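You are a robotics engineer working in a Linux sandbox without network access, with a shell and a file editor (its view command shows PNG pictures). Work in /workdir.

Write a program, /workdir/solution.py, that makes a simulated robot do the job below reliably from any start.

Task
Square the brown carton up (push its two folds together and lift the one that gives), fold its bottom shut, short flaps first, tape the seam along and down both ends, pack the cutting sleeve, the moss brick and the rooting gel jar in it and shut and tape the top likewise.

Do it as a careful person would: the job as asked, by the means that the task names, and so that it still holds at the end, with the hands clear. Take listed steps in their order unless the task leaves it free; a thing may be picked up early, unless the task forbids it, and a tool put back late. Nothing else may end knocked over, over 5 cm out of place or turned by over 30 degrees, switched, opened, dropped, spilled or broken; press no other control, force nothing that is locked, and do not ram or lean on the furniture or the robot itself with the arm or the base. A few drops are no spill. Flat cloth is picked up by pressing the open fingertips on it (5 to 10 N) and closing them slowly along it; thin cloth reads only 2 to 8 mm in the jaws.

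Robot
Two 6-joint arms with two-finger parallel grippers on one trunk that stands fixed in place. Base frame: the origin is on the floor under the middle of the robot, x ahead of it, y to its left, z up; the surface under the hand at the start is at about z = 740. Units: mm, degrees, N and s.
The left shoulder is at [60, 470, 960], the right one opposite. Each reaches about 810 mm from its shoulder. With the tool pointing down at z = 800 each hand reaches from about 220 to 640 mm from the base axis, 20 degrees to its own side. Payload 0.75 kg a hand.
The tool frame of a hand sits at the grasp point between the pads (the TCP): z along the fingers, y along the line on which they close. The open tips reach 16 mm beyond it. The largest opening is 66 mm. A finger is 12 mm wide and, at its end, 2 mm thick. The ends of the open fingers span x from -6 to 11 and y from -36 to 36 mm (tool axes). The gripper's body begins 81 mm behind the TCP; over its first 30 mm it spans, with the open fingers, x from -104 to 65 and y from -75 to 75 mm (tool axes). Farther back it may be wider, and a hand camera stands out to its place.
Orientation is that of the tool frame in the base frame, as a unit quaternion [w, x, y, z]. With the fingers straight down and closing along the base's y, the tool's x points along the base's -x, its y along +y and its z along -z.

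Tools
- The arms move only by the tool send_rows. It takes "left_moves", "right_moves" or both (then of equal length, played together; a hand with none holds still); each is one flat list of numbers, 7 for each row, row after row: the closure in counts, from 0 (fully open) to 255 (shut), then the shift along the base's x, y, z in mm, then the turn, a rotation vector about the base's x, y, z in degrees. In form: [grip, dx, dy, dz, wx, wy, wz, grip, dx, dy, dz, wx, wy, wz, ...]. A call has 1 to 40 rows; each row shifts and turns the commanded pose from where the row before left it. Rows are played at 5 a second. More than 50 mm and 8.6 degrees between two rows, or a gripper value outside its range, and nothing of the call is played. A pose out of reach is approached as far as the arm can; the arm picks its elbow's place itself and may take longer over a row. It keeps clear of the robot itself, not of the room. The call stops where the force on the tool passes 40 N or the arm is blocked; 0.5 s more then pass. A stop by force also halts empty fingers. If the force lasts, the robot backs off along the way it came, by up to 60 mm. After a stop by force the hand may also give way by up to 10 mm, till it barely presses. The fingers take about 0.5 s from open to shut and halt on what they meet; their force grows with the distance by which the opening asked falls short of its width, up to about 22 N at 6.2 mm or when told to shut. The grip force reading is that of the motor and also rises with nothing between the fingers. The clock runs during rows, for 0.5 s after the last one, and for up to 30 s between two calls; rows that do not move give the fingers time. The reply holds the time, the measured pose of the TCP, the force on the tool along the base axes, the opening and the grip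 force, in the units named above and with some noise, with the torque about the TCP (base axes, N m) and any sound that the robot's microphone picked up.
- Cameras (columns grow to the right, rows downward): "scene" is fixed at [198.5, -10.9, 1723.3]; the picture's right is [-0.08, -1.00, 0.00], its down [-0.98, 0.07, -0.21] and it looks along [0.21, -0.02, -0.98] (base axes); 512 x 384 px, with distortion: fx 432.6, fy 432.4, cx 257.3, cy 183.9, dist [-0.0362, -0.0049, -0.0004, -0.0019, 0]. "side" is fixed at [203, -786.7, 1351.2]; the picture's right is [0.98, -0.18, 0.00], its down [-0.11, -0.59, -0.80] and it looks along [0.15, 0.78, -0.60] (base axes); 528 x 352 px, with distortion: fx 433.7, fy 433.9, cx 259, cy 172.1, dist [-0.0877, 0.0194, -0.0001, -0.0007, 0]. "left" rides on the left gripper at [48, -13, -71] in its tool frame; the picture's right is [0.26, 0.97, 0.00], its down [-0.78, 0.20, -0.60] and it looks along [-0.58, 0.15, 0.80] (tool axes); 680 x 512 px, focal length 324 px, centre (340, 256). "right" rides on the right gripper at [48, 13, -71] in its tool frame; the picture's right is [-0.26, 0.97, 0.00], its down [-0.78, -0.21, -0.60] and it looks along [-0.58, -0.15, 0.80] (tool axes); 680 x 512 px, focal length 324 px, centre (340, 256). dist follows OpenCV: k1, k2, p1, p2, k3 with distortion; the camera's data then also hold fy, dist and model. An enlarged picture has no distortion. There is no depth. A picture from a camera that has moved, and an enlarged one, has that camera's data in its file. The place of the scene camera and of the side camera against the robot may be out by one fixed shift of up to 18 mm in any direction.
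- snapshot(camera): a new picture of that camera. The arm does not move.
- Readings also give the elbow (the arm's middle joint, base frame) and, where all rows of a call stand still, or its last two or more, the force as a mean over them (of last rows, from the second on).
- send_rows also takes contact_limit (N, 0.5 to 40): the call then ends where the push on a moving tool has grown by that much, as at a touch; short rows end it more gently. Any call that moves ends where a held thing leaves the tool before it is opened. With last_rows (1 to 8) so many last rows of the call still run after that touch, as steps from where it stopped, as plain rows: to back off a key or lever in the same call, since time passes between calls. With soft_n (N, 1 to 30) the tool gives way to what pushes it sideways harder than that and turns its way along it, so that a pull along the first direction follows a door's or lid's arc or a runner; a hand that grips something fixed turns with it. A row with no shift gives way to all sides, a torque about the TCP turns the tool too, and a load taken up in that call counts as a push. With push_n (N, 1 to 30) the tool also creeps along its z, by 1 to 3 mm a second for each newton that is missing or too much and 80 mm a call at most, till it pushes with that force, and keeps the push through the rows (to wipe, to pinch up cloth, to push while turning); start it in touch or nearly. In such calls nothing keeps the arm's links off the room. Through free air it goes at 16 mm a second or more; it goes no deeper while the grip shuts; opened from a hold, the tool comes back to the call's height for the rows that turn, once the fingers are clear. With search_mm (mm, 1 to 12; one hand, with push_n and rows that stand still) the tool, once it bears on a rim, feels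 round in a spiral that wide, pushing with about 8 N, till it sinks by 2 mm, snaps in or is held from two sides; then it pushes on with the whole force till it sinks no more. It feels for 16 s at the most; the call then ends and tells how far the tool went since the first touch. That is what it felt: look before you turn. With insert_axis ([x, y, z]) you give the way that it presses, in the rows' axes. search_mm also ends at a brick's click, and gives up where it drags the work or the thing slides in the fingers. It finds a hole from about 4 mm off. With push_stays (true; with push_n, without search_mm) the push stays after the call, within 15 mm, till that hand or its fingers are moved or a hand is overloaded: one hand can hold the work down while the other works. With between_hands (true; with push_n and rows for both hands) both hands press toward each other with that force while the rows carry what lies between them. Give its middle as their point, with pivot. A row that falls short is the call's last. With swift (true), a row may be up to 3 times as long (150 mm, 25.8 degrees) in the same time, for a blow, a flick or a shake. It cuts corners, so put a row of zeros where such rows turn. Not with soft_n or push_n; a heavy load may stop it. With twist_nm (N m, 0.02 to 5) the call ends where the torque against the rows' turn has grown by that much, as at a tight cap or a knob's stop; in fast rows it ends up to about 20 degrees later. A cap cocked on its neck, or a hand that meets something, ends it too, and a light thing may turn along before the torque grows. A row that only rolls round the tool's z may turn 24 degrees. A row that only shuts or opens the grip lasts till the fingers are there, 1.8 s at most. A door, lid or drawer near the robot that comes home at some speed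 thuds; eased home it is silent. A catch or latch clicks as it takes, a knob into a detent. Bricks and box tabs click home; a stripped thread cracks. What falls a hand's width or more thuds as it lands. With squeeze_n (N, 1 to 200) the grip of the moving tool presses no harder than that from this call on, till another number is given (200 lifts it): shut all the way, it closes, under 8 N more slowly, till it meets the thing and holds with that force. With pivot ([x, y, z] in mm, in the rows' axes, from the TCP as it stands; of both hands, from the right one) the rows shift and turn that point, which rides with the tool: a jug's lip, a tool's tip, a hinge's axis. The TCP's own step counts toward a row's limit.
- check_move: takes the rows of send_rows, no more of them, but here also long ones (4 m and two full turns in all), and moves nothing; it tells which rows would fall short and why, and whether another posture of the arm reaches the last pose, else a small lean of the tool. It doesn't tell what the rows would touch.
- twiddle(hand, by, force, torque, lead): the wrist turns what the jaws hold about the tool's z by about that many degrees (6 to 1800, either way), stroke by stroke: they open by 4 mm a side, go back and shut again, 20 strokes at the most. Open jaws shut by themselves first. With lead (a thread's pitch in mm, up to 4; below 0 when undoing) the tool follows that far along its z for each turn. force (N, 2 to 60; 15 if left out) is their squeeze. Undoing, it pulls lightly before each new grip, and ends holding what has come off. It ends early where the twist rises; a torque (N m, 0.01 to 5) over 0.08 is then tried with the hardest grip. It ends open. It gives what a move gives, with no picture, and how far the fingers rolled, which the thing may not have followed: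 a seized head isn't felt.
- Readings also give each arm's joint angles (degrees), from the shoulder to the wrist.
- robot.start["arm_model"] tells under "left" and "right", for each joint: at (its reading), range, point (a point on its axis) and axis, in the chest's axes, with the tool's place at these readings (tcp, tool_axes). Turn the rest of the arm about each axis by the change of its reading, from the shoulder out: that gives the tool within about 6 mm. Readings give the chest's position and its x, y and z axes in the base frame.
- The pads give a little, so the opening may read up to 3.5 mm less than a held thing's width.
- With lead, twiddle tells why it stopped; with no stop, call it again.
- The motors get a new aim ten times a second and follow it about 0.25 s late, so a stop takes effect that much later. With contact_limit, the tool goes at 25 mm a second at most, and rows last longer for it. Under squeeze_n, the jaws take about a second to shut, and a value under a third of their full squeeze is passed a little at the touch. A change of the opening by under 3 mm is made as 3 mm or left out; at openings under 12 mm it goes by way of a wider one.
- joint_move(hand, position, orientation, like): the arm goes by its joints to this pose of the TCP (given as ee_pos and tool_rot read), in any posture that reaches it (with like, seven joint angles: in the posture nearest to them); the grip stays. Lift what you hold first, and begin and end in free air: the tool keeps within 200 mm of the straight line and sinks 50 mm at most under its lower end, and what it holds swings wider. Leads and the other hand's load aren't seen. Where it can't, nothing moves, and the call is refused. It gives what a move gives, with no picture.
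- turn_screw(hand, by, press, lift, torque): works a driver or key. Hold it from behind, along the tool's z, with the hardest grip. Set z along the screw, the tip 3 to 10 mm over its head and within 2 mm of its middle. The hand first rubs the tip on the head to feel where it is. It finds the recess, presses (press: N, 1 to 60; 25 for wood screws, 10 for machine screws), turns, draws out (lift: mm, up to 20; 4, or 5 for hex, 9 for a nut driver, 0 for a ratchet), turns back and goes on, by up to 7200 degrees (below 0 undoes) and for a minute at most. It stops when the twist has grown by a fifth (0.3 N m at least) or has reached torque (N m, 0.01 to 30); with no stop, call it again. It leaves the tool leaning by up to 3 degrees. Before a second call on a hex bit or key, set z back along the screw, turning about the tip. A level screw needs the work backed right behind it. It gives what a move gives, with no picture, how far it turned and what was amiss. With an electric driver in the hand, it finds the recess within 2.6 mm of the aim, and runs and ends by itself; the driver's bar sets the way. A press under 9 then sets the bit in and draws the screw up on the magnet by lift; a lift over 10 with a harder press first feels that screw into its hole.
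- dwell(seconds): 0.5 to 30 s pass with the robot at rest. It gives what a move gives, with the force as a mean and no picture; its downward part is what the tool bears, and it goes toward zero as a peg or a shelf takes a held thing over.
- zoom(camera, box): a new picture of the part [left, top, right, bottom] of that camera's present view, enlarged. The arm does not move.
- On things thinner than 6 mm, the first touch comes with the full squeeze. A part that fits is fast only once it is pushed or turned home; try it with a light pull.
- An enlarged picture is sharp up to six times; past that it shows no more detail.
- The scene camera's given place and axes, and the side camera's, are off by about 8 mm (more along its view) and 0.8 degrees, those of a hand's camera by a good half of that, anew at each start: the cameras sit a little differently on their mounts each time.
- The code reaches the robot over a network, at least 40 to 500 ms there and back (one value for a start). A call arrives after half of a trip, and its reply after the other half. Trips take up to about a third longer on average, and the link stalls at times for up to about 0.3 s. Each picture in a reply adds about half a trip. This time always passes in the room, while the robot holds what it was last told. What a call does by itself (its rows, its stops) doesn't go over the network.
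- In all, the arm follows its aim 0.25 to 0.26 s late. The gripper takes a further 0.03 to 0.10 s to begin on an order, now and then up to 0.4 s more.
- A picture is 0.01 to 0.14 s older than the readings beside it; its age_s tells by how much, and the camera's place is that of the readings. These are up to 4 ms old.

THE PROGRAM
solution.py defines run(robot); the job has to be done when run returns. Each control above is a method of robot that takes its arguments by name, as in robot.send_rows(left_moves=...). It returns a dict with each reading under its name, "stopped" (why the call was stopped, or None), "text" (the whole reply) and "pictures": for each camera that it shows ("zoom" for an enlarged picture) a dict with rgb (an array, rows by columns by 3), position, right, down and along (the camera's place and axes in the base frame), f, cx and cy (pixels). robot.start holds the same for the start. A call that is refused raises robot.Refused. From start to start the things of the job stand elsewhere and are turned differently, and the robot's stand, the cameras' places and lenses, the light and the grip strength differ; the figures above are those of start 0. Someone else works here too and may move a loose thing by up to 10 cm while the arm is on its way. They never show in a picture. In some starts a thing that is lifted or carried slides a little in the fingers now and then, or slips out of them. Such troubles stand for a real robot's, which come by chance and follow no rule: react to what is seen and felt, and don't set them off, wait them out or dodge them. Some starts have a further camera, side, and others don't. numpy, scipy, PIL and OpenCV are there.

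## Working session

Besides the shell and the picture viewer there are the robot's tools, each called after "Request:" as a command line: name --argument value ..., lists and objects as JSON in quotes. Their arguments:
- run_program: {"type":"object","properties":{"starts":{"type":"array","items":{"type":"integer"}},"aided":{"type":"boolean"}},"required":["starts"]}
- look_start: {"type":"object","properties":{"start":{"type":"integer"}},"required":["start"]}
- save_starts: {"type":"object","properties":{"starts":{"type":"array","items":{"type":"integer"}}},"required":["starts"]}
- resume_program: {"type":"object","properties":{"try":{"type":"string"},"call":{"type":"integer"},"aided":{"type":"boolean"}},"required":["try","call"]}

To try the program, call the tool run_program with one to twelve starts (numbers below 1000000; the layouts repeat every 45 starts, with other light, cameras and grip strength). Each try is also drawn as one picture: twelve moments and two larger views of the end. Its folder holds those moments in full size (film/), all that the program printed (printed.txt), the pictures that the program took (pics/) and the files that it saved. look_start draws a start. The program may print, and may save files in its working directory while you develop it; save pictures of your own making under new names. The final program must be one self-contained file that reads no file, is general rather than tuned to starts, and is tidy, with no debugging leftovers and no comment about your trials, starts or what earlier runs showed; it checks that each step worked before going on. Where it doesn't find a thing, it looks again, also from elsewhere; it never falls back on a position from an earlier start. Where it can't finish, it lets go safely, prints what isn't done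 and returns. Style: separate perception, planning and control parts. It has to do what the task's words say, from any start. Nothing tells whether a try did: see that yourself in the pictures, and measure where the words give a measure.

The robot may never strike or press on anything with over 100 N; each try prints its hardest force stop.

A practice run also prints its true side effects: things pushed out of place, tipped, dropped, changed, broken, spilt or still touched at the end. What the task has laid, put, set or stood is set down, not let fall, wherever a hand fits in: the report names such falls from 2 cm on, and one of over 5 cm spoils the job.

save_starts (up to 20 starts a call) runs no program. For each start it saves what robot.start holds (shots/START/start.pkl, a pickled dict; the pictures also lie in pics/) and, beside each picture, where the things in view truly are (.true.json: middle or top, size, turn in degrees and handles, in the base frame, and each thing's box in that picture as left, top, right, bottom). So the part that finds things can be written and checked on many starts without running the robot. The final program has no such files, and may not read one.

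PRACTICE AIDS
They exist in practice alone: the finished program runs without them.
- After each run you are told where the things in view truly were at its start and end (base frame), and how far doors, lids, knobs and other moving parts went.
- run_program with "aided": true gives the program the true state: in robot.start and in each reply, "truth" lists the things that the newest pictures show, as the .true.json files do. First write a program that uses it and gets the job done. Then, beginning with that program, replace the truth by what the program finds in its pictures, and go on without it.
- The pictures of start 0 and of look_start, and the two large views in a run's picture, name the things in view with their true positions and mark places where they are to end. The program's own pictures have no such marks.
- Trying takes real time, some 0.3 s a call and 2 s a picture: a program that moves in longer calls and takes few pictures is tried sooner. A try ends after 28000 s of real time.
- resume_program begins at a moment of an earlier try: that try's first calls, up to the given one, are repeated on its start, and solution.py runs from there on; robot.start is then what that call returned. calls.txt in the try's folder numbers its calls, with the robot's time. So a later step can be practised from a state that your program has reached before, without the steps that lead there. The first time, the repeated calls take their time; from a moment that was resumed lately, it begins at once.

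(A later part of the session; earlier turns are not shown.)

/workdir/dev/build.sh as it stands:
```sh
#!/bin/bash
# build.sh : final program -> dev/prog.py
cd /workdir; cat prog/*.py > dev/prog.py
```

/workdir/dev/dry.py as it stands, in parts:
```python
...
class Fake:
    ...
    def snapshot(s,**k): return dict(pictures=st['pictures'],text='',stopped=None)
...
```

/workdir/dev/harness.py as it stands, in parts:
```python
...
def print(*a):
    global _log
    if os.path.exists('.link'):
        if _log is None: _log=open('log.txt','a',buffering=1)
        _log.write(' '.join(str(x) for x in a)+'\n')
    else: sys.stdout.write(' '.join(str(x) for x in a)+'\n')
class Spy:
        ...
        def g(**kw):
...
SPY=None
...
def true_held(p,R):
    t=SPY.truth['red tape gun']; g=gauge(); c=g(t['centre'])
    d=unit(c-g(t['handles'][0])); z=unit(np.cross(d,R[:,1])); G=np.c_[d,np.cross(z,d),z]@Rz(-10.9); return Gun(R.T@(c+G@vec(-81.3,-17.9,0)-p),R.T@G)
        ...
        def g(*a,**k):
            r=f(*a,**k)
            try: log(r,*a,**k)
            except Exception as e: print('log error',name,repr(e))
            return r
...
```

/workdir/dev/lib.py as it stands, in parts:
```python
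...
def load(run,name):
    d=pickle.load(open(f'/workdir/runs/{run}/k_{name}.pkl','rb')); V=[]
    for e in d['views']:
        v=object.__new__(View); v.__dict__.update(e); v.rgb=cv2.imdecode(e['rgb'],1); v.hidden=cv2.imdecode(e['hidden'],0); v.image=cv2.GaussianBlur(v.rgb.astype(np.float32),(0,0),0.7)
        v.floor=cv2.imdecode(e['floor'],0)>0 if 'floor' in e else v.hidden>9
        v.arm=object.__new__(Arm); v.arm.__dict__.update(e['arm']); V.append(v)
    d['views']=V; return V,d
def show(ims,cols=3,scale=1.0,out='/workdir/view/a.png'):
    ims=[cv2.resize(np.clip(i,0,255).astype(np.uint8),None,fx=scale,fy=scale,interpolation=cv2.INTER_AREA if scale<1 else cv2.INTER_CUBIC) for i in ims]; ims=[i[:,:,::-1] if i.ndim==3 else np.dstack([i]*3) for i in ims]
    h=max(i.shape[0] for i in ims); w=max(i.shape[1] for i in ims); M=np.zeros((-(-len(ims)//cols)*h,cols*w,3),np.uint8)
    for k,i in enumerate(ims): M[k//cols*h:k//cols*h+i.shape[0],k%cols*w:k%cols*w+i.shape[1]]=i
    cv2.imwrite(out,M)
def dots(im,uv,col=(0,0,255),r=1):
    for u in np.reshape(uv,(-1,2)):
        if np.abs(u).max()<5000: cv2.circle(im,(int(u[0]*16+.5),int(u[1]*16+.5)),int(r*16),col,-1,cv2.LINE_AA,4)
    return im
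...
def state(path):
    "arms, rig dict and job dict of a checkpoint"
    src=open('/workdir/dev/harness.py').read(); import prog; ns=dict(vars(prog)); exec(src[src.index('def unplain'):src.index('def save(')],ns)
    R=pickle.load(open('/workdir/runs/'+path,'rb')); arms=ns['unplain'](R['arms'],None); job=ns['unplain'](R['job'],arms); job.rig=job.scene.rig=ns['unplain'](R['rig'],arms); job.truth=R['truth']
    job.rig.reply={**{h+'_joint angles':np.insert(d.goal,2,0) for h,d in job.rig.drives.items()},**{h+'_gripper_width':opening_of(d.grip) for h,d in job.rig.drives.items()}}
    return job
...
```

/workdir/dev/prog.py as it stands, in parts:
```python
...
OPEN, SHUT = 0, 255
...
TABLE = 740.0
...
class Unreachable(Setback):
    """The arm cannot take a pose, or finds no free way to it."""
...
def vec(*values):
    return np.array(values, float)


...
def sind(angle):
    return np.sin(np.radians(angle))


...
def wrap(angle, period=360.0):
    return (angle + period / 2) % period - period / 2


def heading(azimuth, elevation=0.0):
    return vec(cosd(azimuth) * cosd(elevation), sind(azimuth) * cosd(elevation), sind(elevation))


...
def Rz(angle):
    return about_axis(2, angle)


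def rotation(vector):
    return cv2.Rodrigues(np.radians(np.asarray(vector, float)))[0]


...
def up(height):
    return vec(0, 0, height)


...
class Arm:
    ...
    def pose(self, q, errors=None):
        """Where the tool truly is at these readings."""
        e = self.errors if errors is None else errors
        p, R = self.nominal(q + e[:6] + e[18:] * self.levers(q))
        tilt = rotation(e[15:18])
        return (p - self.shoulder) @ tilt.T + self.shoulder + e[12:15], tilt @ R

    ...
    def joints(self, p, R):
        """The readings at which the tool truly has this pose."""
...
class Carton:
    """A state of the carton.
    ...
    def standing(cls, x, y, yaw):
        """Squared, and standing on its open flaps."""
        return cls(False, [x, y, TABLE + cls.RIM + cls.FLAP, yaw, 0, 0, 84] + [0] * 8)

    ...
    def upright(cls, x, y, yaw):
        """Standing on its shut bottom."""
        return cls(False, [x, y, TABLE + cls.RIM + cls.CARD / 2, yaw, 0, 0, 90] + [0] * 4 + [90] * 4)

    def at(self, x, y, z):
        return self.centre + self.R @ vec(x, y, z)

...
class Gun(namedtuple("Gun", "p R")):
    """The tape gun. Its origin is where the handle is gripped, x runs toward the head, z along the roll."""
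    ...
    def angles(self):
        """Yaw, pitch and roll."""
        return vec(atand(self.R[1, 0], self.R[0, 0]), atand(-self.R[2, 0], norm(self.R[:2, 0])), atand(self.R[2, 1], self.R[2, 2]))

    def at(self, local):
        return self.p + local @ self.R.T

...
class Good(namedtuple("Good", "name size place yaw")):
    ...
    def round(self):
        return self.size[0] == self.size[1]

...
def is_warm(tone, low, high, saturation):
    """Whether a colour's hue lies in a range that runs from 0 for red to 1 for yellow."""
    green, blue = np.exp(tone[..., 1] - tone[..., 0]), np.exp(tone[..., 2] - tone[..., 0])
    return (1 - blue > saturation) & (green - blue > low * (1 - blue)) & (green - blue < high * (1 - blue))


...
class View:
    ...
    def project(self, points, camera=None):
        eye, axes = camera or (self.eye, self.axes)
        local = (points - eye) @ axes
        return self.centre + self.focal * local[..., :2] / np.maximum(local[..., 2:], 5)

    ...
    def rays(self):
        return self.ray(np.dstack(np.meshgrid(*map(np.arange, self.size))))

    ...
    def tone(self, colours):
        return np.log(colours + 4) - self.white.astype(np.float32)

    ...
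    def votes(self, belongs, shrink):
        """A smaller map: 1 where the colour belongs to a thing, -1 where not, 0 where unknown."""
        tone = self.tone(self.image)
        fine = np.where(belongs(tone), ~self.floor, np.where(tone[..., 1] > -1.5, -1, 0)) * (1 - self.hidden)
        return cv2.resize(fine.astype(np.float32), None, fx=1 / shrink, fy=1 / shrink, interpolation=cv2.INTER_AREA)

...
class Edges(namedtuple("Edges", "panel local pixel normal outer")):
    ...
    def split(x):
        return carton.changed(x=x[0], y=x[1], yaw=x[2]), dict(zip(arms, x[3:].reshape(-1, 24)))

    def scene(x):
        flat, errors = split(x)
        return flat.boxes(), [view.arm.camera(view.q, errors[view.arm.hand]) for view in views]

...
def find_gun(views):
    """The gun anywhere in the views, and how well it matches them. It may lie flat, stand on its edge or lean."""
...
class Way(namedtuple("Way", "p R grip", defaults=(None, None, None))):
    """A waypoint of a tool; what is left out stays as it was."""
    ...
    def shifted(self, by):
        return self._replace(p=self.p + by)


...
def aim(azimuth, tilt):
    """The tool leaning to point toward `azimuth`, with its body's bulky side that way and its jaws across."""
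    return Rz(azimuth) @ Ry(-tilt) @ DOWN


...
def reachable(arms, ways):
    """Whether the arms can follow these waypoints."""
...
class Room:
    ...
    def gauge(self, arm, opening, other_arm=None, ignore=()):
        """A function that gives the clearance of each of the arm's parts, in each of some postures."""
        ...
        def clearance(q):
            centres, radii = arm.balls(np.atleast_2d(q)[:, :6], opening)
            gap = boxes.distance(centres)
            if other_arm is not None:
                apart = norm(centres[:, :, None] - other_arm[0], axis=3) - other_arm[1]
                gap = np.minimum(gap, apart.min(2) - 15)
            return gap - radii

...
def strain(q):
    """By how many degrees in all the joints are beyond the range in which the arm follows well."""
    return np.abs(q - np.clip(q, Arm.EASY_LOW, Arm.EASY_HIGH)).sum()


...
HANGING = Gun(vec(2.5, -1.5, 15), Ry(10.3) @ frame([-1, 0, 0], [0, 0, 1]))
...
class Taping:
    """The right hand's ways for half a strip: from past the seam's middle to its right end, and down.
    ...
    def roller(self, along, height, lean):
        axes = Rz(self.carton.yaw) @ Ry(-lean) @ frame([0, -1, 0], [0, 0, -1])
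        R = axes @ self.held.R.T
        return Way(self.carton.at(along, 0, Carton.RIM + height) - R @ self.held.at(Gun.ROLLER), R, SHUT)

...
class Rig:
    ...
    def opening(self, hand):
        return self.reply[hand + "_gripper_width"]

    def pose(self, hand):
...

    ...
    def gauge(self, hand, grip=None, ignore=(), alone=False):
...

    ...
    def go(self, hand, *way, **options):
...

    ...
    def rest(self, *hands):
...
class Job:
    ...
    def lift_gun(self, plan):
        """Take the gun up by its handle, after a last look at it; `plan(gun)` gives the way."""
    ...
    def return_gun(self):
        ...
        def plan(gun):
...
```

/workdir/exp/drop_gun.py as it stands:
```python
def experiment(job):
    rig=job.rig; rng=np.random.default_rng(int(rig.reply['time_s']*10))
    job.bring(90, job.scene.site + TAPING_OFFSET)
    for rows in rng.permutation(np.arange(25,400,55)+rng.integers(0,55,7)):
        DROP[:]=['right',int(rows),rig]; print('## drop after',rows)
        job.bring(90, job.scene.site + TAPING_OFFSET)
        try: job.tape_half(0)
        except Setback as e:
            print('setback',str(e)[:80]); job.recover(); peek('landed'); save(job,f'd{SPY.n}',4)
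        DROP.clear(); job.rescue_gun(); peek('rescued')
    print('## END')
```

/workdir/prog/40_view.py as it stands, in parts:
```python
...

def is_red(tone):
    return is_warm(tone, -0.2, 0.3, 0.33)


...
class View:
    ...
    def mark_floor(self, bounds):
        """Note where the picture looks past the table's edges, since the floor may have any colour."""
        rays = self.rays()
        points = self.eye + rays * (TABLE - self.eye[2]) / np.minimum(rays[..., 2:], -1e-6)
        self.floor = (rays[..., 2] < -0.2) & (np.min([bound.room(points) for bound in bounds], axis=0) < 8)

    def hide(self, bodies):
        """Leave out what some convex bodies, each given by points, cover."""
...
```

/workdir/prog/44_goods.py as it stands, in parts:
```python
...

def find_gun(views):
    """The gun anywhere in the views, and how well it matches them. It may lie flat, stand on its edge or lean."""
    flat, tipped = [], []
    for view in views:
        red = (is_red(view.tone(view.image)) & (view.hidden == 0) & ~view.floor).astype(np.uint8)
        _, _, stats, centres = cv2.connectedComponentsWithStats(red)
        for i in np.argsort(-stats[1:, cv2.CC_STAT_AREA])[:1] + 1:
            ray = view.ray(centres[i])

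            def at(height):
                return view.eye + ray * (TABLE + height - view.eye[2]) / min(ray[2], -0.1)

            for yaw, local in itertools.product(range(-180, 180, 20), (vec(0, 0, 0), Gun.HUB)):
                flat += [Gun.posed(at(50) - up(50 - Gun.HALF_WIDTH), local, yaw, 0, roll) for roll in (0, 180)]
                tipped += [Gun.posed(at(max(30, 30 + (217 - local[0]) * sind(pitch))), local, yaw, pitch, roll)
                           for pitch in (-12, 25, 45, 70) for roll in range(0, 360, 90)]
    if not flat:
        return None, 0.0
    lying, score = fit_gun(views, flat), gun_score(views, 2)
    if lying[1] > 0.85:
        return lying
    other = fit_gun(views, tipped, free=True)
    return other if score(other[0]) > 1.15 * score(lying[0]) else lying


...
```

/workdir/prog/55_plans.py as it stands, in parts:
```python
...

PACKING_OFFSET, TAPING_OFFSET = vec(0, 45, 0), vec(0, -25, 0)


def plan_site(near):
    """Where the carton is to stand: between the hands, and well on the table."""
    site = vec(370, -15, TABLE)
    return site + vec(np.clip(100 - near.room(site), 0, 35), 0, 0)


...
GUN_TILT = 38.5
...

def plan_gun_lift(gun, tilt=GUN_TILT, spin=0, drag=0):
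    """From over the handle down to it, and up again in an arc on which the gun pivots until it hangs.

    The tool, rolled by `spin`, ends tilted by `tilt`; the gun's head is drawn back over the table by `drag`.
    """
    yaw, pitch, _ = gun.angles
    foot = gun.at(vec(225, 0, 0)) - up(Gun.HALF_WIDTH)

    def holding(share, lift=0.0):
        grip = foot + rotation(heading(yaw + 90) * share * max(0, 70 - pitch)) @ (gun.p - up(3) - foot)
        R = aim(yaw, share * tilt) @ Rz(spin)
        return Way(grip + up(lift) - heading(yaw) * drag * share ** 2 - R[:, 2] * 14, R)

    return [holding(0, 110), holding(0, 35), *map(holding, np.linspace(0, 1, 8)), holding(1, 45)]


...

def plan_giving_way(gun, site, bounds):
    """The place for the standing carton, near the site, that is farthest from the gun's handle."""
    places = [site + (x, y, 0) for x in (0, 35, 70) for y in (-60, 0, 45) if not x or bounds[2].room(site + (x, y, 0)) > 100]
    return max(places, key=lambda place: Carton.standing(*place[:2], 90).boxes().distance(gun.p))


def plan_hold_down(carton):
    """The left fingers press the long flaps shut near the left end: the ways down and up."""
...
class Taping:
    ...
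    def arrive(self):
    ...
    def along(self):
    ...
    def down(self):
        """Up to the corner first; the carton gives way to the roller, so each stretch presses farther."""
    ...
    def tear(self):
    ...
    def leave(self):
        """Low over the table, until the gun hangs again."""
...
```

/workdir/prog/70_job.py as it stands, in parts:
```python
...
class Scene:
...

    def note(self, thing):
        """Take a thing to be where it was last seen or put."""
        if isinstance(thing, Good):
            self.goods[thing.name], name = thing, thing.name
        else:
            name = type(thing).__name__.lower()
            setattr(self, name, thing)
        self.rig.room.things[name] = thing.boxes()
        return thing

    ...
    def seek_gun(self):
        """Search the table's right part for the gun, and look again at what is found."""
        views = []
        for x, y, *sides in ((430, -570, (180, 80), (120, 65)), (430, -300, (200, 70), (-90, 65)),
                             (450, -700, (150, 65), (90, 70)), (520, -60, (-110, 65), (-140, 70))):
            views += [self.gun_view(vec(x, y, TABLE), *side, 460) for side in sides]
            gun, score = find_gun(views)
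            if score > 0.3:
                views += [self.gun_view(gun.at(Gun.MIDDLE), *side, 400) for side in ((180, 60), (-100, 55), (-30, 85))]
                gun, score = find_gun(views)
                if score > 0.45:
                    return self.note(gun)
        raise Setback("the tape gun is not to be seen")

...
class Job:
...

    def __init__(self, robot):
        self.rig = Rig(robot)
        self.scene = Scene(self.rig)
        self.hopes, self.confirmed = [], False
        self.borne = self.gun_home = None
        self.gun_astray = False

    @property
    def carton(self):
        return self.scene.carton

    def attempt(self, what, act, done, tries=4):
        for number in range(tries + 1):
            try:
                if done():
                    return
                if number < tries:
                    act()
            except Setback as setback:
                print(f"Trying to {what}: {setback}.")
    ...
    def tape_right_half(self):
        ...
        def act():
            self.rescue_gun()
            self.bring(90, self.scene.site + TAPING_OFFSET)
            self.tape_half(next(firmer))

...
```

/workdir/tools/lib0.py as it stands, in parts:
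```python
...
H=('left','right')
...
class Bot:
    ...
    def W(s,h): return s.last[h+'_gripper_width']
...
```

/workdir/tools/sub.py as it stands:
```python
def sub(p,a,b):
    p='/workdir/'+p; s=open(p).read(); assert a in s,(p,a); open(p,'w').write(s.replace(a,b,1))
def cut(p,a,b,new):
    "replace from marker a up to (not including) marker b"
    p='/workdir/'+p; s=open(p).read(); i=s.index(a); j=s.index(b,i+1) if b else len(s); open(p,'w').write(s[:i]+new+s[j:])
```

Request:
resume_program --try "107_start51" --call 387 --aided true

```text
start 51: the program ran to its end; ended at 948 s after 59 calls; force stops 0; side effects: swap carton back bottom is still touched; picture: runs/108_start51/film.png
truly, at the start (base frame, mm): brown carton middle [418.0, -122.0, 742.0], turned -89.0 degrees; cutting sleeve middle [556.0, 116.0, 759.0], turned -87.0 degrees; brown carton inside top [373.0, -123.0, 818.0], turned -89.0 degrees; moss brick middle [456.0, 181.0, 756.0], turned -109.0 degrees; rooting gel jar middle [368.0, 142.0, 760.0], turned -94.0 degrees; brown carton back bottom flap middle [332.0, -274.0, 751.0], turned to 0.0 degrees (shut 90.0, open 0.0); brown carton back wall middle [421.0, -272.0, 751.0], turned to 178.0 degrees (shut 90.0, open 0.0); brown carton front bottom flap middle [329.0, -124.0, 742.0], turned to 0.0 degrees (shut 90.0, open 0.0); brown carton right bottom flap middle [337.0, -309.0, 744.0], turned to -0.0 degrees (shut 90.0, open 0.0); brown carton right wall middle [422.0, -307.0, 744.0], turned to 2.0 degrees (shut 90.0, open 0.0); brown carton left bottom flap middle [332.0, -89.0, 748.0], turned to 0.0 degrees (shut 90.0, open 0.0); brown carton left wall middle [417.0, -87.0, 748.0], turned to 2.0 degrees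 (shut 90.0, open 0.0); brown carton back top flap middle [510.0, -270.0, 751.0], turned to 0.0 degrees (shut 90.0, open 0.0); brown carton right top flap middle [507.0, -305.0, 744.0], turned to -0.0 degrees (shut 90.0, open 0.0); brown carton front top flap middle [507.0, -120.0, 742.0], turned to 0.0 degrees (shut 90.0, open 0.0); brown carton left top flap middle [502.0, -85.0, 748.0], turned to 0.0 degrees (shut 90.0, open 0.0)
truly, at the end (base frame, mm): brown carton middle [453.0, -32.0, 866.0], turned 92.0 degrees; cutting sleeve middle [561.0, 277.0, 759.0], turned -1.0 degrees; brown carton inside top [376.0, -35.0, 911.0], turned 92.0 degrees; moss brick middle [436.0, 247.0, 756.0], turned 0.0 degrees; rooting gel jar middle [358.0, 247.0, 760.0], turned -94.0 degrees; brown carton right bottom flap middle [375.0, 37.0, 909.0], turned to 96.3 degrees (shut 90.0, open 0.0); brown carton right wall middle [372.0, 75.0, 866.0], turned to 91.4 degrees (shut 90.0, open 0.0); brown carton front bottom flap middle [415.0, -33.0, 917.0], turned to 90.6 degrees (shut 90.0, open 0.0); brown carton back bottom flap middle [338.0, -40.0, 917.0], turned to 90.4 degrees (shut 90.0, open 0.0); brown carton back wall middle [300.0, -41.0, 866.0], turned to 88.6 degrees (shut 90.0, open 0.0); brown carton left bottom flap middle [378.0, -110.0, 911.0], turned to 92.9 degrees (shut 90.0, open 0.0); brown carton front top flap middle [453.0, -32.0, 778.0], turned to 0.3 degrees (shut 90.0, open 0.0); brown carton back top flap middle [300.0, -41.0, 778.0], turned to 0.8 degrees (shut 90.0, open 0.0); brown carton left wall middle [380.0, -148.0, 866.0], turned to 91.4 degrees (shut 90.0, open 0.0); brown carton left top flap middle [380.0, -148.0, 782.0], turned to -0.0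 degrees (shut 90.0, open 0.0); red tape gun middle [540.0, -237.0, 768.0], turned -146.0 degrees
truly, parts that move: brown carton back bottom flap turns from 90 (shut) to 0 (open) degrees: 0 at the start, -1.4 to 90.6 on the way, 90.4 at the end; brown carton back wall turns from 90 (shut) to 0 (open) degrees: 178 at the start, 45 to 178 on the way, 88.6 at the end; brown carton front bottom flap turns from 90 (shut) to 0 (open) degrees: 0 at the start, -1.4 to 90.6 on the way, 90.6 at the end; brown carton right bottom flap turns from 90 (shut) to 0 (open) degrees: -0 at the start, -0 to 162.8 on the way, 96.3 at the end; brown carton right wall turns from 90 (shut) to 0 (open) degrees: 2 at the start, 2 to 135 on the way, 91.4 at the end; brown carton left bottom flap turns from 90 (shut) to 0 (open) degrees: 0 at the start, 0 to 158.3 on the way, 92.9 at the end; brown carton left wall turns from 90 (shut) to 0 (open) degrees: 2 at the start, 2 to 135 on the way, 91.4 at the end; brown carton back top flap turns from 90 (shut) to 0 (open) degrees: 0 at the start, 0 to 2.1 on the way, 0.8 at the end
```

```bash
cd /workdir && cut -c1-200 runs/108_start51/log.txt
```

```text
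[387] > tape_half 0
[388] > lift_gun
[392] gun [ 383.7 -542.3  769. ] [-17.9  -0.    0. ] 0.95 err [0.8 0.4 0. ]
[413] held [ 2.6 -1.5 20.3] [ 45.3 -33.5 233. ] 0.91 true [ 6.2 -0.5 15.3] [ 46.5 -36.8 227.8]
[418] held [ 2.6 -1.5 19.1] [ 44.3 -33.5 232. ] 0.91 true [ 7.2 -0.6 14.4] [ 48.3 -35.5 227. ]
[424] held [ 2.5 -1.5 18.7] [ 42.3 -33.5 232. ] 0.87 true [ 7.3 -0.  13. ] [ 43.6 -36.  226.3]
8 lean 25 w 21.7 gf 27.0 F [ 9. 11.  8.] lag [-1.9 -2.8  6.7] held [ 7.9  0.1 13.8] [ 47.9 -33.7 226.8] tilt 89 rip,snap
16 lean 26 w 21.7 gf 27.1 F [8. 9. 9.] lag [-3.4 -1.8 10.3] held [ 8.1  0.1 14.7] [ 46.3 -33.4 228.1] tilt 89 rip
24 lean 26 w 21.7 gf 27.0 F [7. 8. 7.] lag [-2.4 -1.6 10.2] held [ 7.4 -0.5 14.5] [ 46.1 -33.7 227.8] tilt 89 rip
32 lean 26 w 21.7 gf 27.1 F [8. 8. 8.] lag [-3.2 -1.5  9.7] held [ 6.9 -0.2 13.8] [ 45.3 -35.6 226.9] tilt 89 rip
40 lean 26 w 21.7 gf 27.5 F [7. 6. 5.] lag [-0.9 -1.7 10.3] held [ 6.9 -0.5 14.9] [ 45.8 -33.8 228.2] tilt 89 rip
48 lean 27 w 21.7 gf 27.8 F [8. 5. 2.] lag [ 1.1 -3.6  2.7] held [ 6.4  0.  14.6] [ 45.8 -35.8 227.4] tilt 90 
56 lean 32 w 21.7 gf 27.1 F [9. 3. 1.] lag [ 0.2 -4.4  2.5] held [ 6.1 -0.4 15.2] [ 45.9 -34.  228.3] tilt 90 
64 lean 39 w 21.7 gf 27.6 F [9. 1. 0.] lag [ 1.  -5.2  1.9] held [ 6.2 -0.7 14.6] [ 44.3 -35.4 227.8] tilt 90 
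72 lean 46 w 21.7 gf 27.9 F [ 8.  2. -2.] lag [ 0.4 -5.8  3.7] held [ 6.4  0.1 14.9] [ 46.1 -35.7 227.6] tilt 89 
80 lean 53 w 21.7 gf 27.0 F [ 0.  0. -1.] lag [-1.9 -6.3  5. ] held [ 6.6 -0.4 14.8] [ 44.7 -36.3 227.8] tilt 89 
[445] STOPPED stopped in row 5 (right hand): the held thing left the tool; the commanded pose is now the measured one
[445] thud
## FAILED
lf
    rig.go("right", *plan.along(), *plan.down(), *plan.tear(), step=4, turn=2)
  File "solution.py", line 1828, in go
    self.move({hand: way}, **options)
  File "solution.py", line 1825, in move
    self.play(joint_tracks(self.arms, {hand: self.goal(hand) for hand in ways}, ways, step, turn), **options)
  File "solution.py", line 2649, in _p
    _play(self,{'right':t[i:i+8]}); SPY.snapshot(camera='scene'); p,R=self.pose('right'); H=true_held(p,R)
  File "solution.py", line 2563, in g
    r=f(*a,**k)
  File "solution.py", line 1819, in play
    raise Stopped(reason)
<run_path>.Stopped: stopped in row 5 (right hand): the held thing left the tool; the commanded pose is now the measured one
[446] error | TRUE babof=90 batf=1 carton[453, -32, 866] y92 t90 sleeve[561, 277, 759] y-1 t0 fbof=91 lbof=93 brick[436, 247, 756] y0 t0 gun[539, -236, 768] y-146 t176 rbof=96 jar[358, 247, 760] y-94 
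```

```bash
cd /workdir && grep -n "tape_half\|^## " runs/107_start51/log.txt | head; ls runs/107_start51/st_c2[5-9]*; cat > exp/grip_load.py <<'E'
def experiment(job):
    rig=job.rig; rig.rest('left'); job.lift_gun(plan_gun_lift); plan=Taping(job.carton,HANGING)
    for lean in (40,60,80,96):
        w=plan.roller(-220,30,lean); rig.go('right',w,step=15,turn=4)
        for amp in (10,25,45):
            rig.go('right',*[w.shifted(up(amp*k)) for k in (1,0,1,0,1,0)],step=48); SPY.snapshot(camera='scene'); p,R=rig.pose('right'); H=true_held(p,R)
            print('lean',lean,'amp',amp,'w',rig.opening('right'),'held',H.p,H.at(Gun.ROLLER))
    job.return_gun(); print('## END')
E
```

```text
1:## find the things call 0 t 0 robot t 0.0
10:## make room for the carton call 96 t 186 robot t 203.4
20:## square the carton up call 151 t 257 robot t 289.1
25:## fold the bottom shut call 200 t 363 robot t 393.5
35:## tape the bottom call 257 t 510 robot t 548.2
40:[283] > tape_half 0
59:[391] > tape_half 0
108:## FAILED
runs/107_start51/st_c257.pkl
runs/107_start51/st_c270.pkl
runs/107_start51/st_c283.pkl
```

```bash
cd /workdir && ./go.sh -s runs/107_start51/st_c283.pkl exp/grip_load.py
```

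```text
runs/107_start51/st_c283.pkl: resume at call 283
```

Request:
resume_program --try "107_start51" --call 283 --aided true

```text
start 51: the program ran to its end; ended at 697 s after 44 calls; force stops 0; side effects: none; picture: runs/109_start51/film.png
truly, at the start (base frame, mm): brown carton middle [418.0, -122.0, 742.0], turned -89.0 degrees; cutting sleeve middle [556.0, 116.0, 759.0], turned -87.0 degrees; brown carton inside top [373.0, -123.0, 818.0], turned -89.0 degrees; moss brick middle [456.0, 181.0, 756.0], turned -109.0 degrees; rooting gel jar middle [368.0, 142.0, 760.0], turned -94.0 degrees; brown carton back bottom flap middle [332.0, -274.0, 751.0], turned to 0.0 degrees (shut 90.0, open 0.0); brown carton back wall middle [421.0, -272.0, 751.0], turned to 178.0 degrees (shut 90.0, open 0.0); brown carton front bottom flap middle [329.0, -124.0, 742.0], turned to 0.0 degrees (shut 90.0, open 0.0); brown carton right bottom flap middle [337.0, -309.0, 744.0], turned to -0.0 degrees (shut 90.0, open 0.0); brown carton right wall middle [422.0, -307.0, 744.0], turned to 2.0 degrees (shut 90.0, open 0.0); brown carton left bottom flap middle [332.0, -89.0, 748.0], turned to 0.0 degrees (shut 90.0, open 0.0); brown carton left wall middle [417.0, -87.0, 748.0], turned to 2.0 degrees (shut 90.0, open 0.0); brown carton back top flap middle [510.0, -270.0, 751.0], turned to 0.0 degrees (shut 90.0, open 0.0); brown carton right top flap middle [507.0, -305.0, 744.0], turned to -0.0 degrees (shut 90.0, open 0.0); brown carton front top flap middle [507.0, -120.0, 742.0], turned to 0.0 degrees (shut 90.0, open 0.0); brown carton left top flap middle [502.0, -85.0, 748.0], turned to 0.0 degrees (shut 90.0, open 0.0)
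truly, at the end (base frame, mm): brown carton middle [297.0, -41.0, 866.0], turned -91.0 degrees; cutting sleeve middle [561.0, 277.0, 759.0], turned -1.0 degrees; brown carton inside top [374.0, -43.0, 911.0], turned -91.0 degrees; moss brick middle [436.0, 247.0, 756.0], turned 0.0 degrees; rooting gel jar middle [358.0, 247.0, 760.0], turned -94.0 degrees; red tape gun middle [460.0, -552.0, 769.0], turned -19.0 degrees; brown carton right wall middle [371.0, -153.0, 866.0], turned to 91.4 degrees (shut 90.0, open 0.0); brown carton right top flap middle [371.0, -153.0, 782.0], turned to 0.0 degrees (shut 90.0, open 0.0); brown carton right bottom flap middle [371.0, -115.0, 909.0], turned to 96.2 degrees (shut 90.0, open 0.0); brown carton left wall middle [376.0, 71.0, 866.0], turned to 91.4 degrees (shut 90.0, open 0.0); brown carton left bottom flap middle [376.0, 33.0, 911.0], turned to 92.9 degrees (shut 90.0, open 0.0)
truly, parts that move: brown carton back bottom flap turns from 90 (shut) to 0 (open) degrees: 0 at the start, -1.4 to 90.6 on the way, 53.4 at the end; brown carton back wall turns from 90 (shut) to 0 (open) degrees: 178 at the start, 45 to 178 on the way, 88.6 at the end; brown carton front bottom flap turns from 90 (shut) to 0 (open) degrees: 0 at the start, -1.4 to 90.5 on the way, 53.3 at the end; brown carton right bottom flap turns from 90 (shut) to 0 (open) degrees: -0 at the start, -0 to 162.8 on the way, 96.2 at the end; brown carton right wall turns from 90 (shut) to 0 (open) degrees: 2 at the start, 2 to 135 on the way, 91.4 at the end; brown carton left bottom flap turns from 90 (shut) to 0 (open) degrees: 0 at the start, 0 to 158.3 on the way, 92.9 at the end; brown carton left wall turns from 90 (shut) to 0 (open) degrees: 2 at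 the start, 2 to 135 on the way, 91.4 at the end; brown carton back top flap turns from 90 (shut) to 0 (open) degrees: 0 at the start, 0 to 2.1 on the way, 0.7 at the end
```

```bash
cd /workdir && cut -c1-200 runs/109_start51/log.txt
```

```text
[284] > lift_gun
[286] gun [ 381.1 -538.2  769. ] [-17.6  -0.    0. ] 0.95 err [ 1.3 -0.1  0. ]
lean 40 amp 10 w 21.7 held [ 5.2 -0.3 15. ] [ 45.4 -36.7 227.6]
lean 40 amp 25 w 21.7 held [ 5.1 -0.1 15.1] [ 44.  -36.3 228. ]
lean 40 amp 45 w 21.7 held [ 5.7 -1.6 15.6] [ 45.9 -38.1 228.2]
lean 60 amp 10 w 21.7 held [ 4.6  0.4 15. ] [ 45.5 -37.  227.2]
lean 60 amp 25 w 21.7 held [ 4.8 -0.6 15.2] [ 43.2 -37.7 227.9]
lean 60 amp 45 w 21.7 held [ 4.7  0.3 14.5] [ 43.9 -37.7 226.9]
lean 80 amp 10 w 21.7 held [ 4.6  0.6 14.3] [ 44.2 -38.2 226.6]
lean 80 amp 25 w 21.7 held [ 4.8 -0.5 15.3] [ 44.8 -37.3 227.8]
lean 80 amp 45 w 21.7 held [ 4.9 -0.5 14.6] [ 44.1 -36.8 227.4]
lean 96 amp 10 w 21.7 held [ 4.5  0.5 14.4] [ 44.  -37.4 226.8]
lean 96 amp 25 w 21.7 held [ 5.3  0.4 15. ] [ 44.1 -37.4 227.5]
lean 96 amp 45 w 22.3 held [ 5.2  0.4 14.8] [ 42.6 -49.6 225.1]
[321] > return_gun
## END
```

```bash
cd /workdir/dev && cat > t_g2.py <<'E'
from lib import *
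V,d=load(sys.argv[1],sys.argv[2]); g,s=find_gun(V); print(g.p,g.angles,s); ims=[]
for v in V:
    im=v.rgb.copy(); vo=v.votes(is_gun,1); im[v.hidden>0]//=3; im[v.floor]=im[v.floor]*(1,1,0.4); im[vo>0]=(im[vo>0]*0.5+(0,127,0))
    for b in (Gun.HANDLE,*Gun.ORANGE): dots(im,v.project(g.at(b)),(0,0,255),1.5)
    ims.append(im)
show(ims[-6:],3,0.65)
E
python t_g2.py 107_start51 u460
```

```text
[ 318.4 -129.4  726.1] [-121.1  -28.2   15. ] 0.7183286448734116
```

View /workdir/view/a.png

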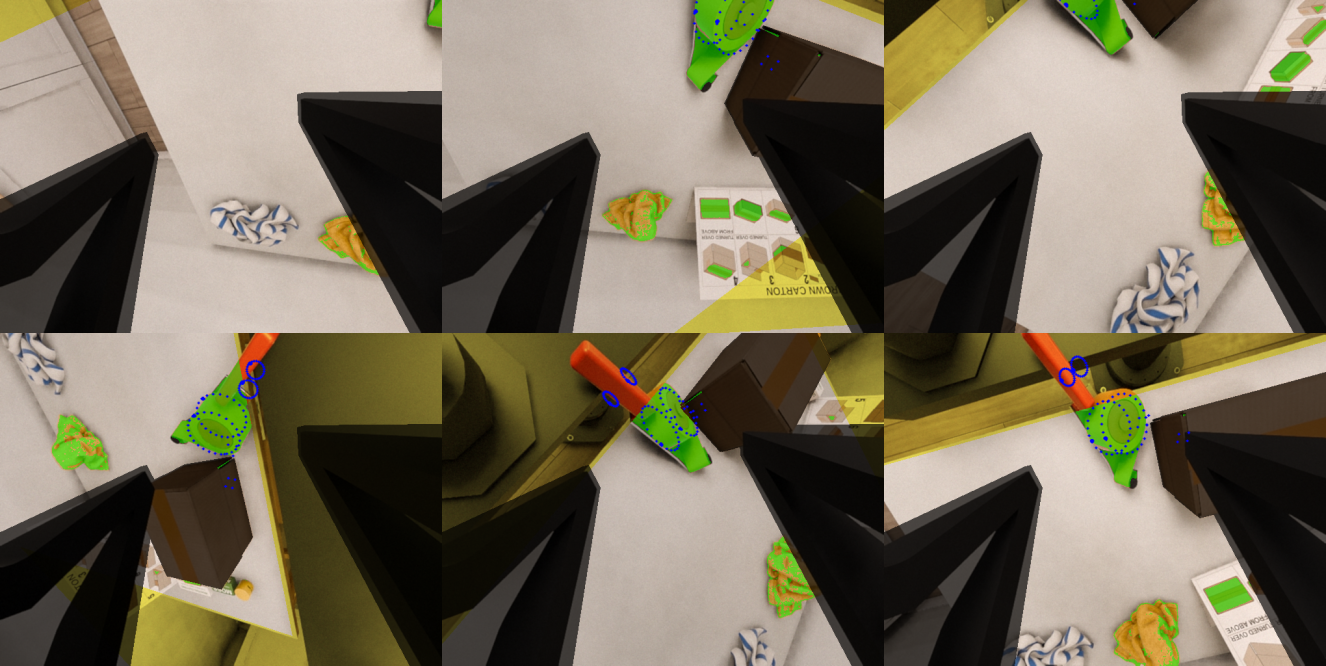

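```bash
cd /workdir/dev && cat > t_viv.py <<'E'
from lib import *
for run in sorted(glob.glob('/workdir/runs/107_*')+glob.glob('/workdir/runs/099_*')+glob.glob('/workdir/runs/090_*')):
    f=sorted(glob.glob(run+'/k_f*sleeve.pkl'),key=lambda f:int(f.split('k_f')[1].split('_')[0]))
    if not f: continue
    V,d=load(run.split('/')[-1],f[0].split('k_')[-1][:-4]); n=np.zeros(4,int); tot=0
    for v in V:
        t=v.tone(v.image); rays=v.rays(); pts=v.eye+rays*(TABLE-v.eye[2])/np.minimum(rays[...,2:],-1e-6); fl=(pts[...,0]<170)&(rays[...,2]<-0.2)&(v.hidden==0)&(t[...,0]>-2)
        tot+=fl.sum(); n+=[(is_warm(t,-0.2,0.3,s)&fl).sum() for s in (0.33,0.5,0.6,0.7)]
    u=sorted(glob.glob(run+'/k_u*.pkl'))[0]; W,_=load(run.split('/')[-1],u.split('k_')[-1][:-4]); t=W[0].tone(W[0].image)
    print(run[-11:],tot,n,'gun',[int(is_warm(t,-0.2,0.3,s).sum()) for s in (0.33,0.5,0.6,0.7)])
E
python t_viv.py
```

```text
090_start10 22429 [2 0 0 0] gun [16685, 16379, 16207, 15954]
090_start21 22498 [0 0 0 0] gun [6811, 6080, 4860, 3456]
090_start28 22781 [0 0 0 0] gun [17323, 16960, 16753, 16538]
090_start33 29383 [0 0 0 0] gun [16575, 16124, 15861, 15562]
/090_start4 22621 [0 0 0 0] gun [5042, 4722, 4428, 4006]
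/090_start7 21497 [0 0 0 0] gun [5816, 5343, 4799, 4236]
099_start13 8771 [0 0 0 0] gun [17008, 16592, 16390, 16063]
099_start21 24523 [0 0 0 0] gun [15507, 15042, 13857, 11476]
099_start26 7974 [0 0 0 0] gun [5739, 5258, 4874, 4085]
099_start39 8635 [0 0 0 0] gun [16972, 16087, 15497, 14273]
/099_start4 8750 [0 0 0 0] gun [17156, 16825, 16579, 16341]
099_start41 8926 [0 0 0 0] gun [15488, 15131, 14860, 13837]
/099_start7 8136 [0 0 0 0] gun [16746, 16455, 16222, 15600]
/099_start8 8287 [0 0 0 0] gun [17002, 16566, 16344, 15825]
107_start45 8724 [0 0 0 0] gun [16798, 16366, 16131, 15900]
107_start46 8817 [0 0 0 0] gun [16462, 16090, 15882, 15661]
107_start47 8526 [0 0 0 0] gun [16994, 16519, 16288, 15320]
107_start48 8732 [0 0 0 0] gun [17047, 16733, 16547, 15912]
107_start50 8259 [0 0 0 0] gun [16656, 16304, 16085, 15848]
107_start51 9338 [0 0 0 0] gun [16935, 16552, 16315, 15525]
107_start53 8306 [0 0 0 0] gun [15468, 15095, 14887, 14662]
107_start71 23030 [0 0 0 0] gun [16899, 16478, 15598, 12645]
```

```bash
cd /workdir && PYTHONPATH=tools python - <<'E'
from sub import *
sub('prog/40_view.py','''        """Note where the picture looks past the table's edges, since the floor may have any colour."""''','''        """Note where the picture looks past the table's edges, since the floor may have any colour but the gun's red."""''')
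sub('prog/40_view.py','''for bound in bounds], axis=0) < 8)
''','''for bound in bounds], axis=0) < 8)
        self.floor &= ~is_red(self.tone(self.image), 0.6)
''')
sub('prog/40_view.py','''def is_red(tone):
    return is_warm(tone, -0.2, 0.3, 0.33)''','''def is_red(tone, saturation=0.33):
    return is_warm(tone, -0.2, 0.3, saturation)''')
sub('prog/44_goods.py','def find_gun(views):','def find_gun(views, *hints):')
sub('prog/44_goods.py','flat, tipped = [], []','flat, tipped = [], list(hints)')
sub('prog/70_job.py','''                gun, score = find_gun(views)
                if score > 0.45''','''                gun, score = find_gun(views, gun)
                if score > 0.45''')
cut('prog/55_plans.py','def plan_gun_lift(','def plan_giving_way(','''def plan_gun_lift(gun, tilt=GUN_TILT, spin=0, drag=0, ahead=0):
    """From over the handle down to it, and up again in an arc on which the gun pivots until it hangs.

    The tool grips `ahead` of the usual place, is rolled by `spin` and ends tilted by `tilt`.
    The gun's head is drawn back over the table by `drag`.
    """
    yaw, pitch, _ = gun.angles
    handle, foot = gun.at(vec(ahead, 0, 0)) - up(3), gun.at(vec(225, 0, 0)) - up(Gun.HALF_WIDTH)

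    def holding(share, lift=0.0):
        grip = foot + rotation(heading(yaw + 90) * share * max(0, 70 - pitch)) @ (handle - foot)
        R = aim(yaw, share * tilt) @ Rz(spin)
        return Way(grip + up(lift) - heading(yaw) * drag * share ** 2 - R[:, 2] * 14, R)

    return [holding(0, 110), holding(0, 35), *map(holding, np.linspace(0, 1, 8)), holding(1, 45)]


def plan_gun_tipping(place, roll, ahead):
    """Like a lift, for a gun that is gripped by its broad sides and so cannot pivot: the tool leans over with it."""

    def holding(lean, lift=4.0, back=0.0):
        R = aim(90, lean) @ Rz(-roll)
        return Way(place + up(lift + Gun.HALF_WIDTH * sind(lean)) - R[:, 2] * (246 - ahead + back), R)

    return [holding(70, 70, 110), holding(75, 4, 110), *map(holding, (75, 60, 45, 30, 15, 0)), holding(0, 30)]


class Rescue(namedtuple("Rescue", "room lift carry lay at_home")):
    """The ways to lift a dropped gun, to carry it clear and to lay it on its plate."""


def plan_gun_rescue(arm, clearance, gun, home):
    """The plainest rescue that leaves the hand room, or else the roomiest."""
    yaw, _, roll = gun.angles
    roll = 90 * (round(roll / 90) % 4)
    grips = {0: [(0, GUN_TILT), (0, 18), (0, 0)], 180: [(180, 18), (180, 0)]}.get(roll, [(0, 0), (180, 0)])
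    options = []
    for ahead, drag, (spin, tilt), turn in itertools.product((0, 30), (0, 100, 200), grips, (0, 360, -360)):
        lift = plan_gun_lift(gun, tilt, spin, drag, ahead)
        if roll % 180:
            lay, end = plan_gun_tipping(vec(410, -300, TABLE), roll + spin, ahead), (90 + roll + spin, 0)
        else:
            end = home.angles[0], 56 - tilt if roll else tilt
            lay = plan_gun_lift(home, end[1], ahead=ahead)
        first = np.r_[lift[-1].p + up(25), end[0] + wrap(yaw + spin - end[0]) + turn, -tilt if spin else tilt]
        first[1] = min(first[1], -350)
        carry = [Way(stage[:3], aim(*stage[3:])) for stage in np.linspace(first, np.r_[lay[-1].p + up(25), end], 9)]
        if reachable({arm.hand: arm}, {arm.hand: lift + carry + lay[::-1]}):
            room = clearance(np.array([arm.joints(way.p, way.R) for way in lift])).min()
            options.append(Rescue(room, lift, carry, lay, not roll % 180))
            if room > 10:
                break
    if not options:
        raise Unreachable("the tape gun lies out of reach")
    return max(options, key=lambda rescue: rescue.room)


''')
sub('prog/55_plans.py','''PACKING_OFFSET, TAPING_OFFSET = vec(0, 45, 0), vec(0, -25, 0)


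def plan_site(near):
    """Where the carton is to stand: between the hands, and well on the table."""
    site = vec(370, -15, TABLE)
    return site + vec(np.clip(100 - near.room(site), 0, 35), 0, 0)
''','''PACKING_OFFSET = vec(0, 45, 0)


def plan_site(near):
    """Where the carton is to stand: between the hands, and well on the table."""
    site = vec(370, -15, TABLE)
    return site + vec(np.clip(100 - near.room(site), 0, 35), 0, 0)


def plan_taping_site(site, foot):
    """As far from the table's edge as the leaflet and the reach allow, since the gun might fall."""
    return site + vec(max(0, min(foot.room(site) - 175, 400 - site[0])), -25, 0)
''')
s=open('prog/70_job.py').read().replace('self.scene.site + TAPING_OFFSET','self.scene.taping_site'); open('prog/70_job.py','w').write(s)
sub('prog/70_job.py','''    def note(self, thing):''','''    @property
    def taping_site(self):
        return plan_taping_site(self.site, self.bounds[2])

    def note(self, thing):''')
E
sed -i 's/job.scene.site + TAPING_OFFSET/job.scene.taping_site/' exp/drop_gun.py
dev/build.sh; cd dev; python - <<'E'
from lib import *
for n in ('u460','u484','u508'):
    V,d=load('107_start51',n)
    for v in V: v.floor&=~is_red(v.tone(v.image),0.6)
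    g,s=find_gun(V); print(g.p,g.angles,round(s,2),g.at(vec(81.3,17.9,0))-d['truth']['red tape gun']['centre'])
job=state('107_start51/st_c441.pkl'); rig=job.rig
t=time.time(); r=plan_gun_rescue(rig.arms['right'],rig.gauge('right',OPEN,['gun','table'],alone=True),g,job.gun_home); print(r.room,[w.p.round() for w in r.lift],time.time()-t)
for f in sorted(glob.glob('/workdir/runs/107_*/st_04.pkl')+glob.glob('/workdir/runs/099_*/st_04.pkl')):
    job=state(f[14:]); sc=job.scene; ts=sc.taping_site; ok=[]
    for dx in (0,17):
      for c in (Carton.standing(ts[0]+dx,ts[1]+17,90),Carton.upright(ts[0]+dx,ts[1]+17,90)):
        p=Taping(c,HANGING); w=p.arrive()+p.along()+p.down()+p.tear()+p.leave(); a=job.rig.arms
        ok.append((reachable(a,{'right':w}) and round(max(strain(a['right'].joints(x.p,x.R)) for x in w)),reachable(a,{'left':plan_hold_down(c)[0]})))
    print(f[14:25],sc.site[0].round(),ts[0].round(),round(sc.bounds[0].room(ts)),round(sc.bounds[2].room(ts)),ok)
E
```

```text
[ 201.5 -290.1  839.4] [ 24.5  24.7 -21.8] 0.91 [ 4.3  6.5 -6.6]
[ 202.3 -290.1  839.1] [ 24.5  25.  -21. ] 0.91 [ 5.   6.5 -7.1]
[ 202.8 -290.2  840.8] [ 24.5  25.  -22.5] 0.92 [ 4.4  6.2 -5.8]
5.815910044123825 [array([ 203., -290.,  962.]), array([ 203., -290.,  887.]), array([ 203., -290.,  852.]), array([ 215., -285.,  874.]), array([ 230., -278.,  894.]), array([ 246., -271.,  912.]), array([ 264., -262.,  927.]), array([ 284., -253.,  940.]), array([ 305., -244.,  950.]), array([ 327., -234.,  957.]), array([ 327., -234., 1002.])] 0.4347264766693115
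099_start13 370.0 400.0 185 198 [(False, True), (0, True), (False, True), (0, True)]
099_start21 370.0 400.0 218 233 [(False, True), (0, True), (False, True), (0, True)]
099_start39 380.0 400.0 120 308 [(False, True), (0, True), (False, True), (0, True)]
099_start4/ 370.0 400.0 164 258 [(False, True), (0, True), (False, True), (0, True)]
099_start41 372.0 400.0 128 316 [(False, True), (0, True), (False, True), (0, True)]
099_start7/ 370.0 400.0 210 208 [(False, True), (0, True), (False, True), (0, True)]
107_start45 370.0 400.0 182 219 [(False, True), (0, True), (False, True), (0, True)]
107_start46 370.0 400.0 168 300 [(False, True), (0, True), (False, True), (0, True)]
107_start47 370.0 400.0 164 300 [(False, True), (0, True), (False, True), (0, True)]
107_start48 370.0 400.0 166 279 [(False, True), (0, True), (False, True), (0, True)]
107_start50 370.0 400.0 172 264 [(False, True), (0, True), (False, True), (0, True)]
107_start53 370.0 400.0 162 283 [(False, True), (0, True), (False, True), (0, True)]
107_start71 370.0 400.0 216 206 [(False, True), (0, True), (False, True), (0, True)]
```

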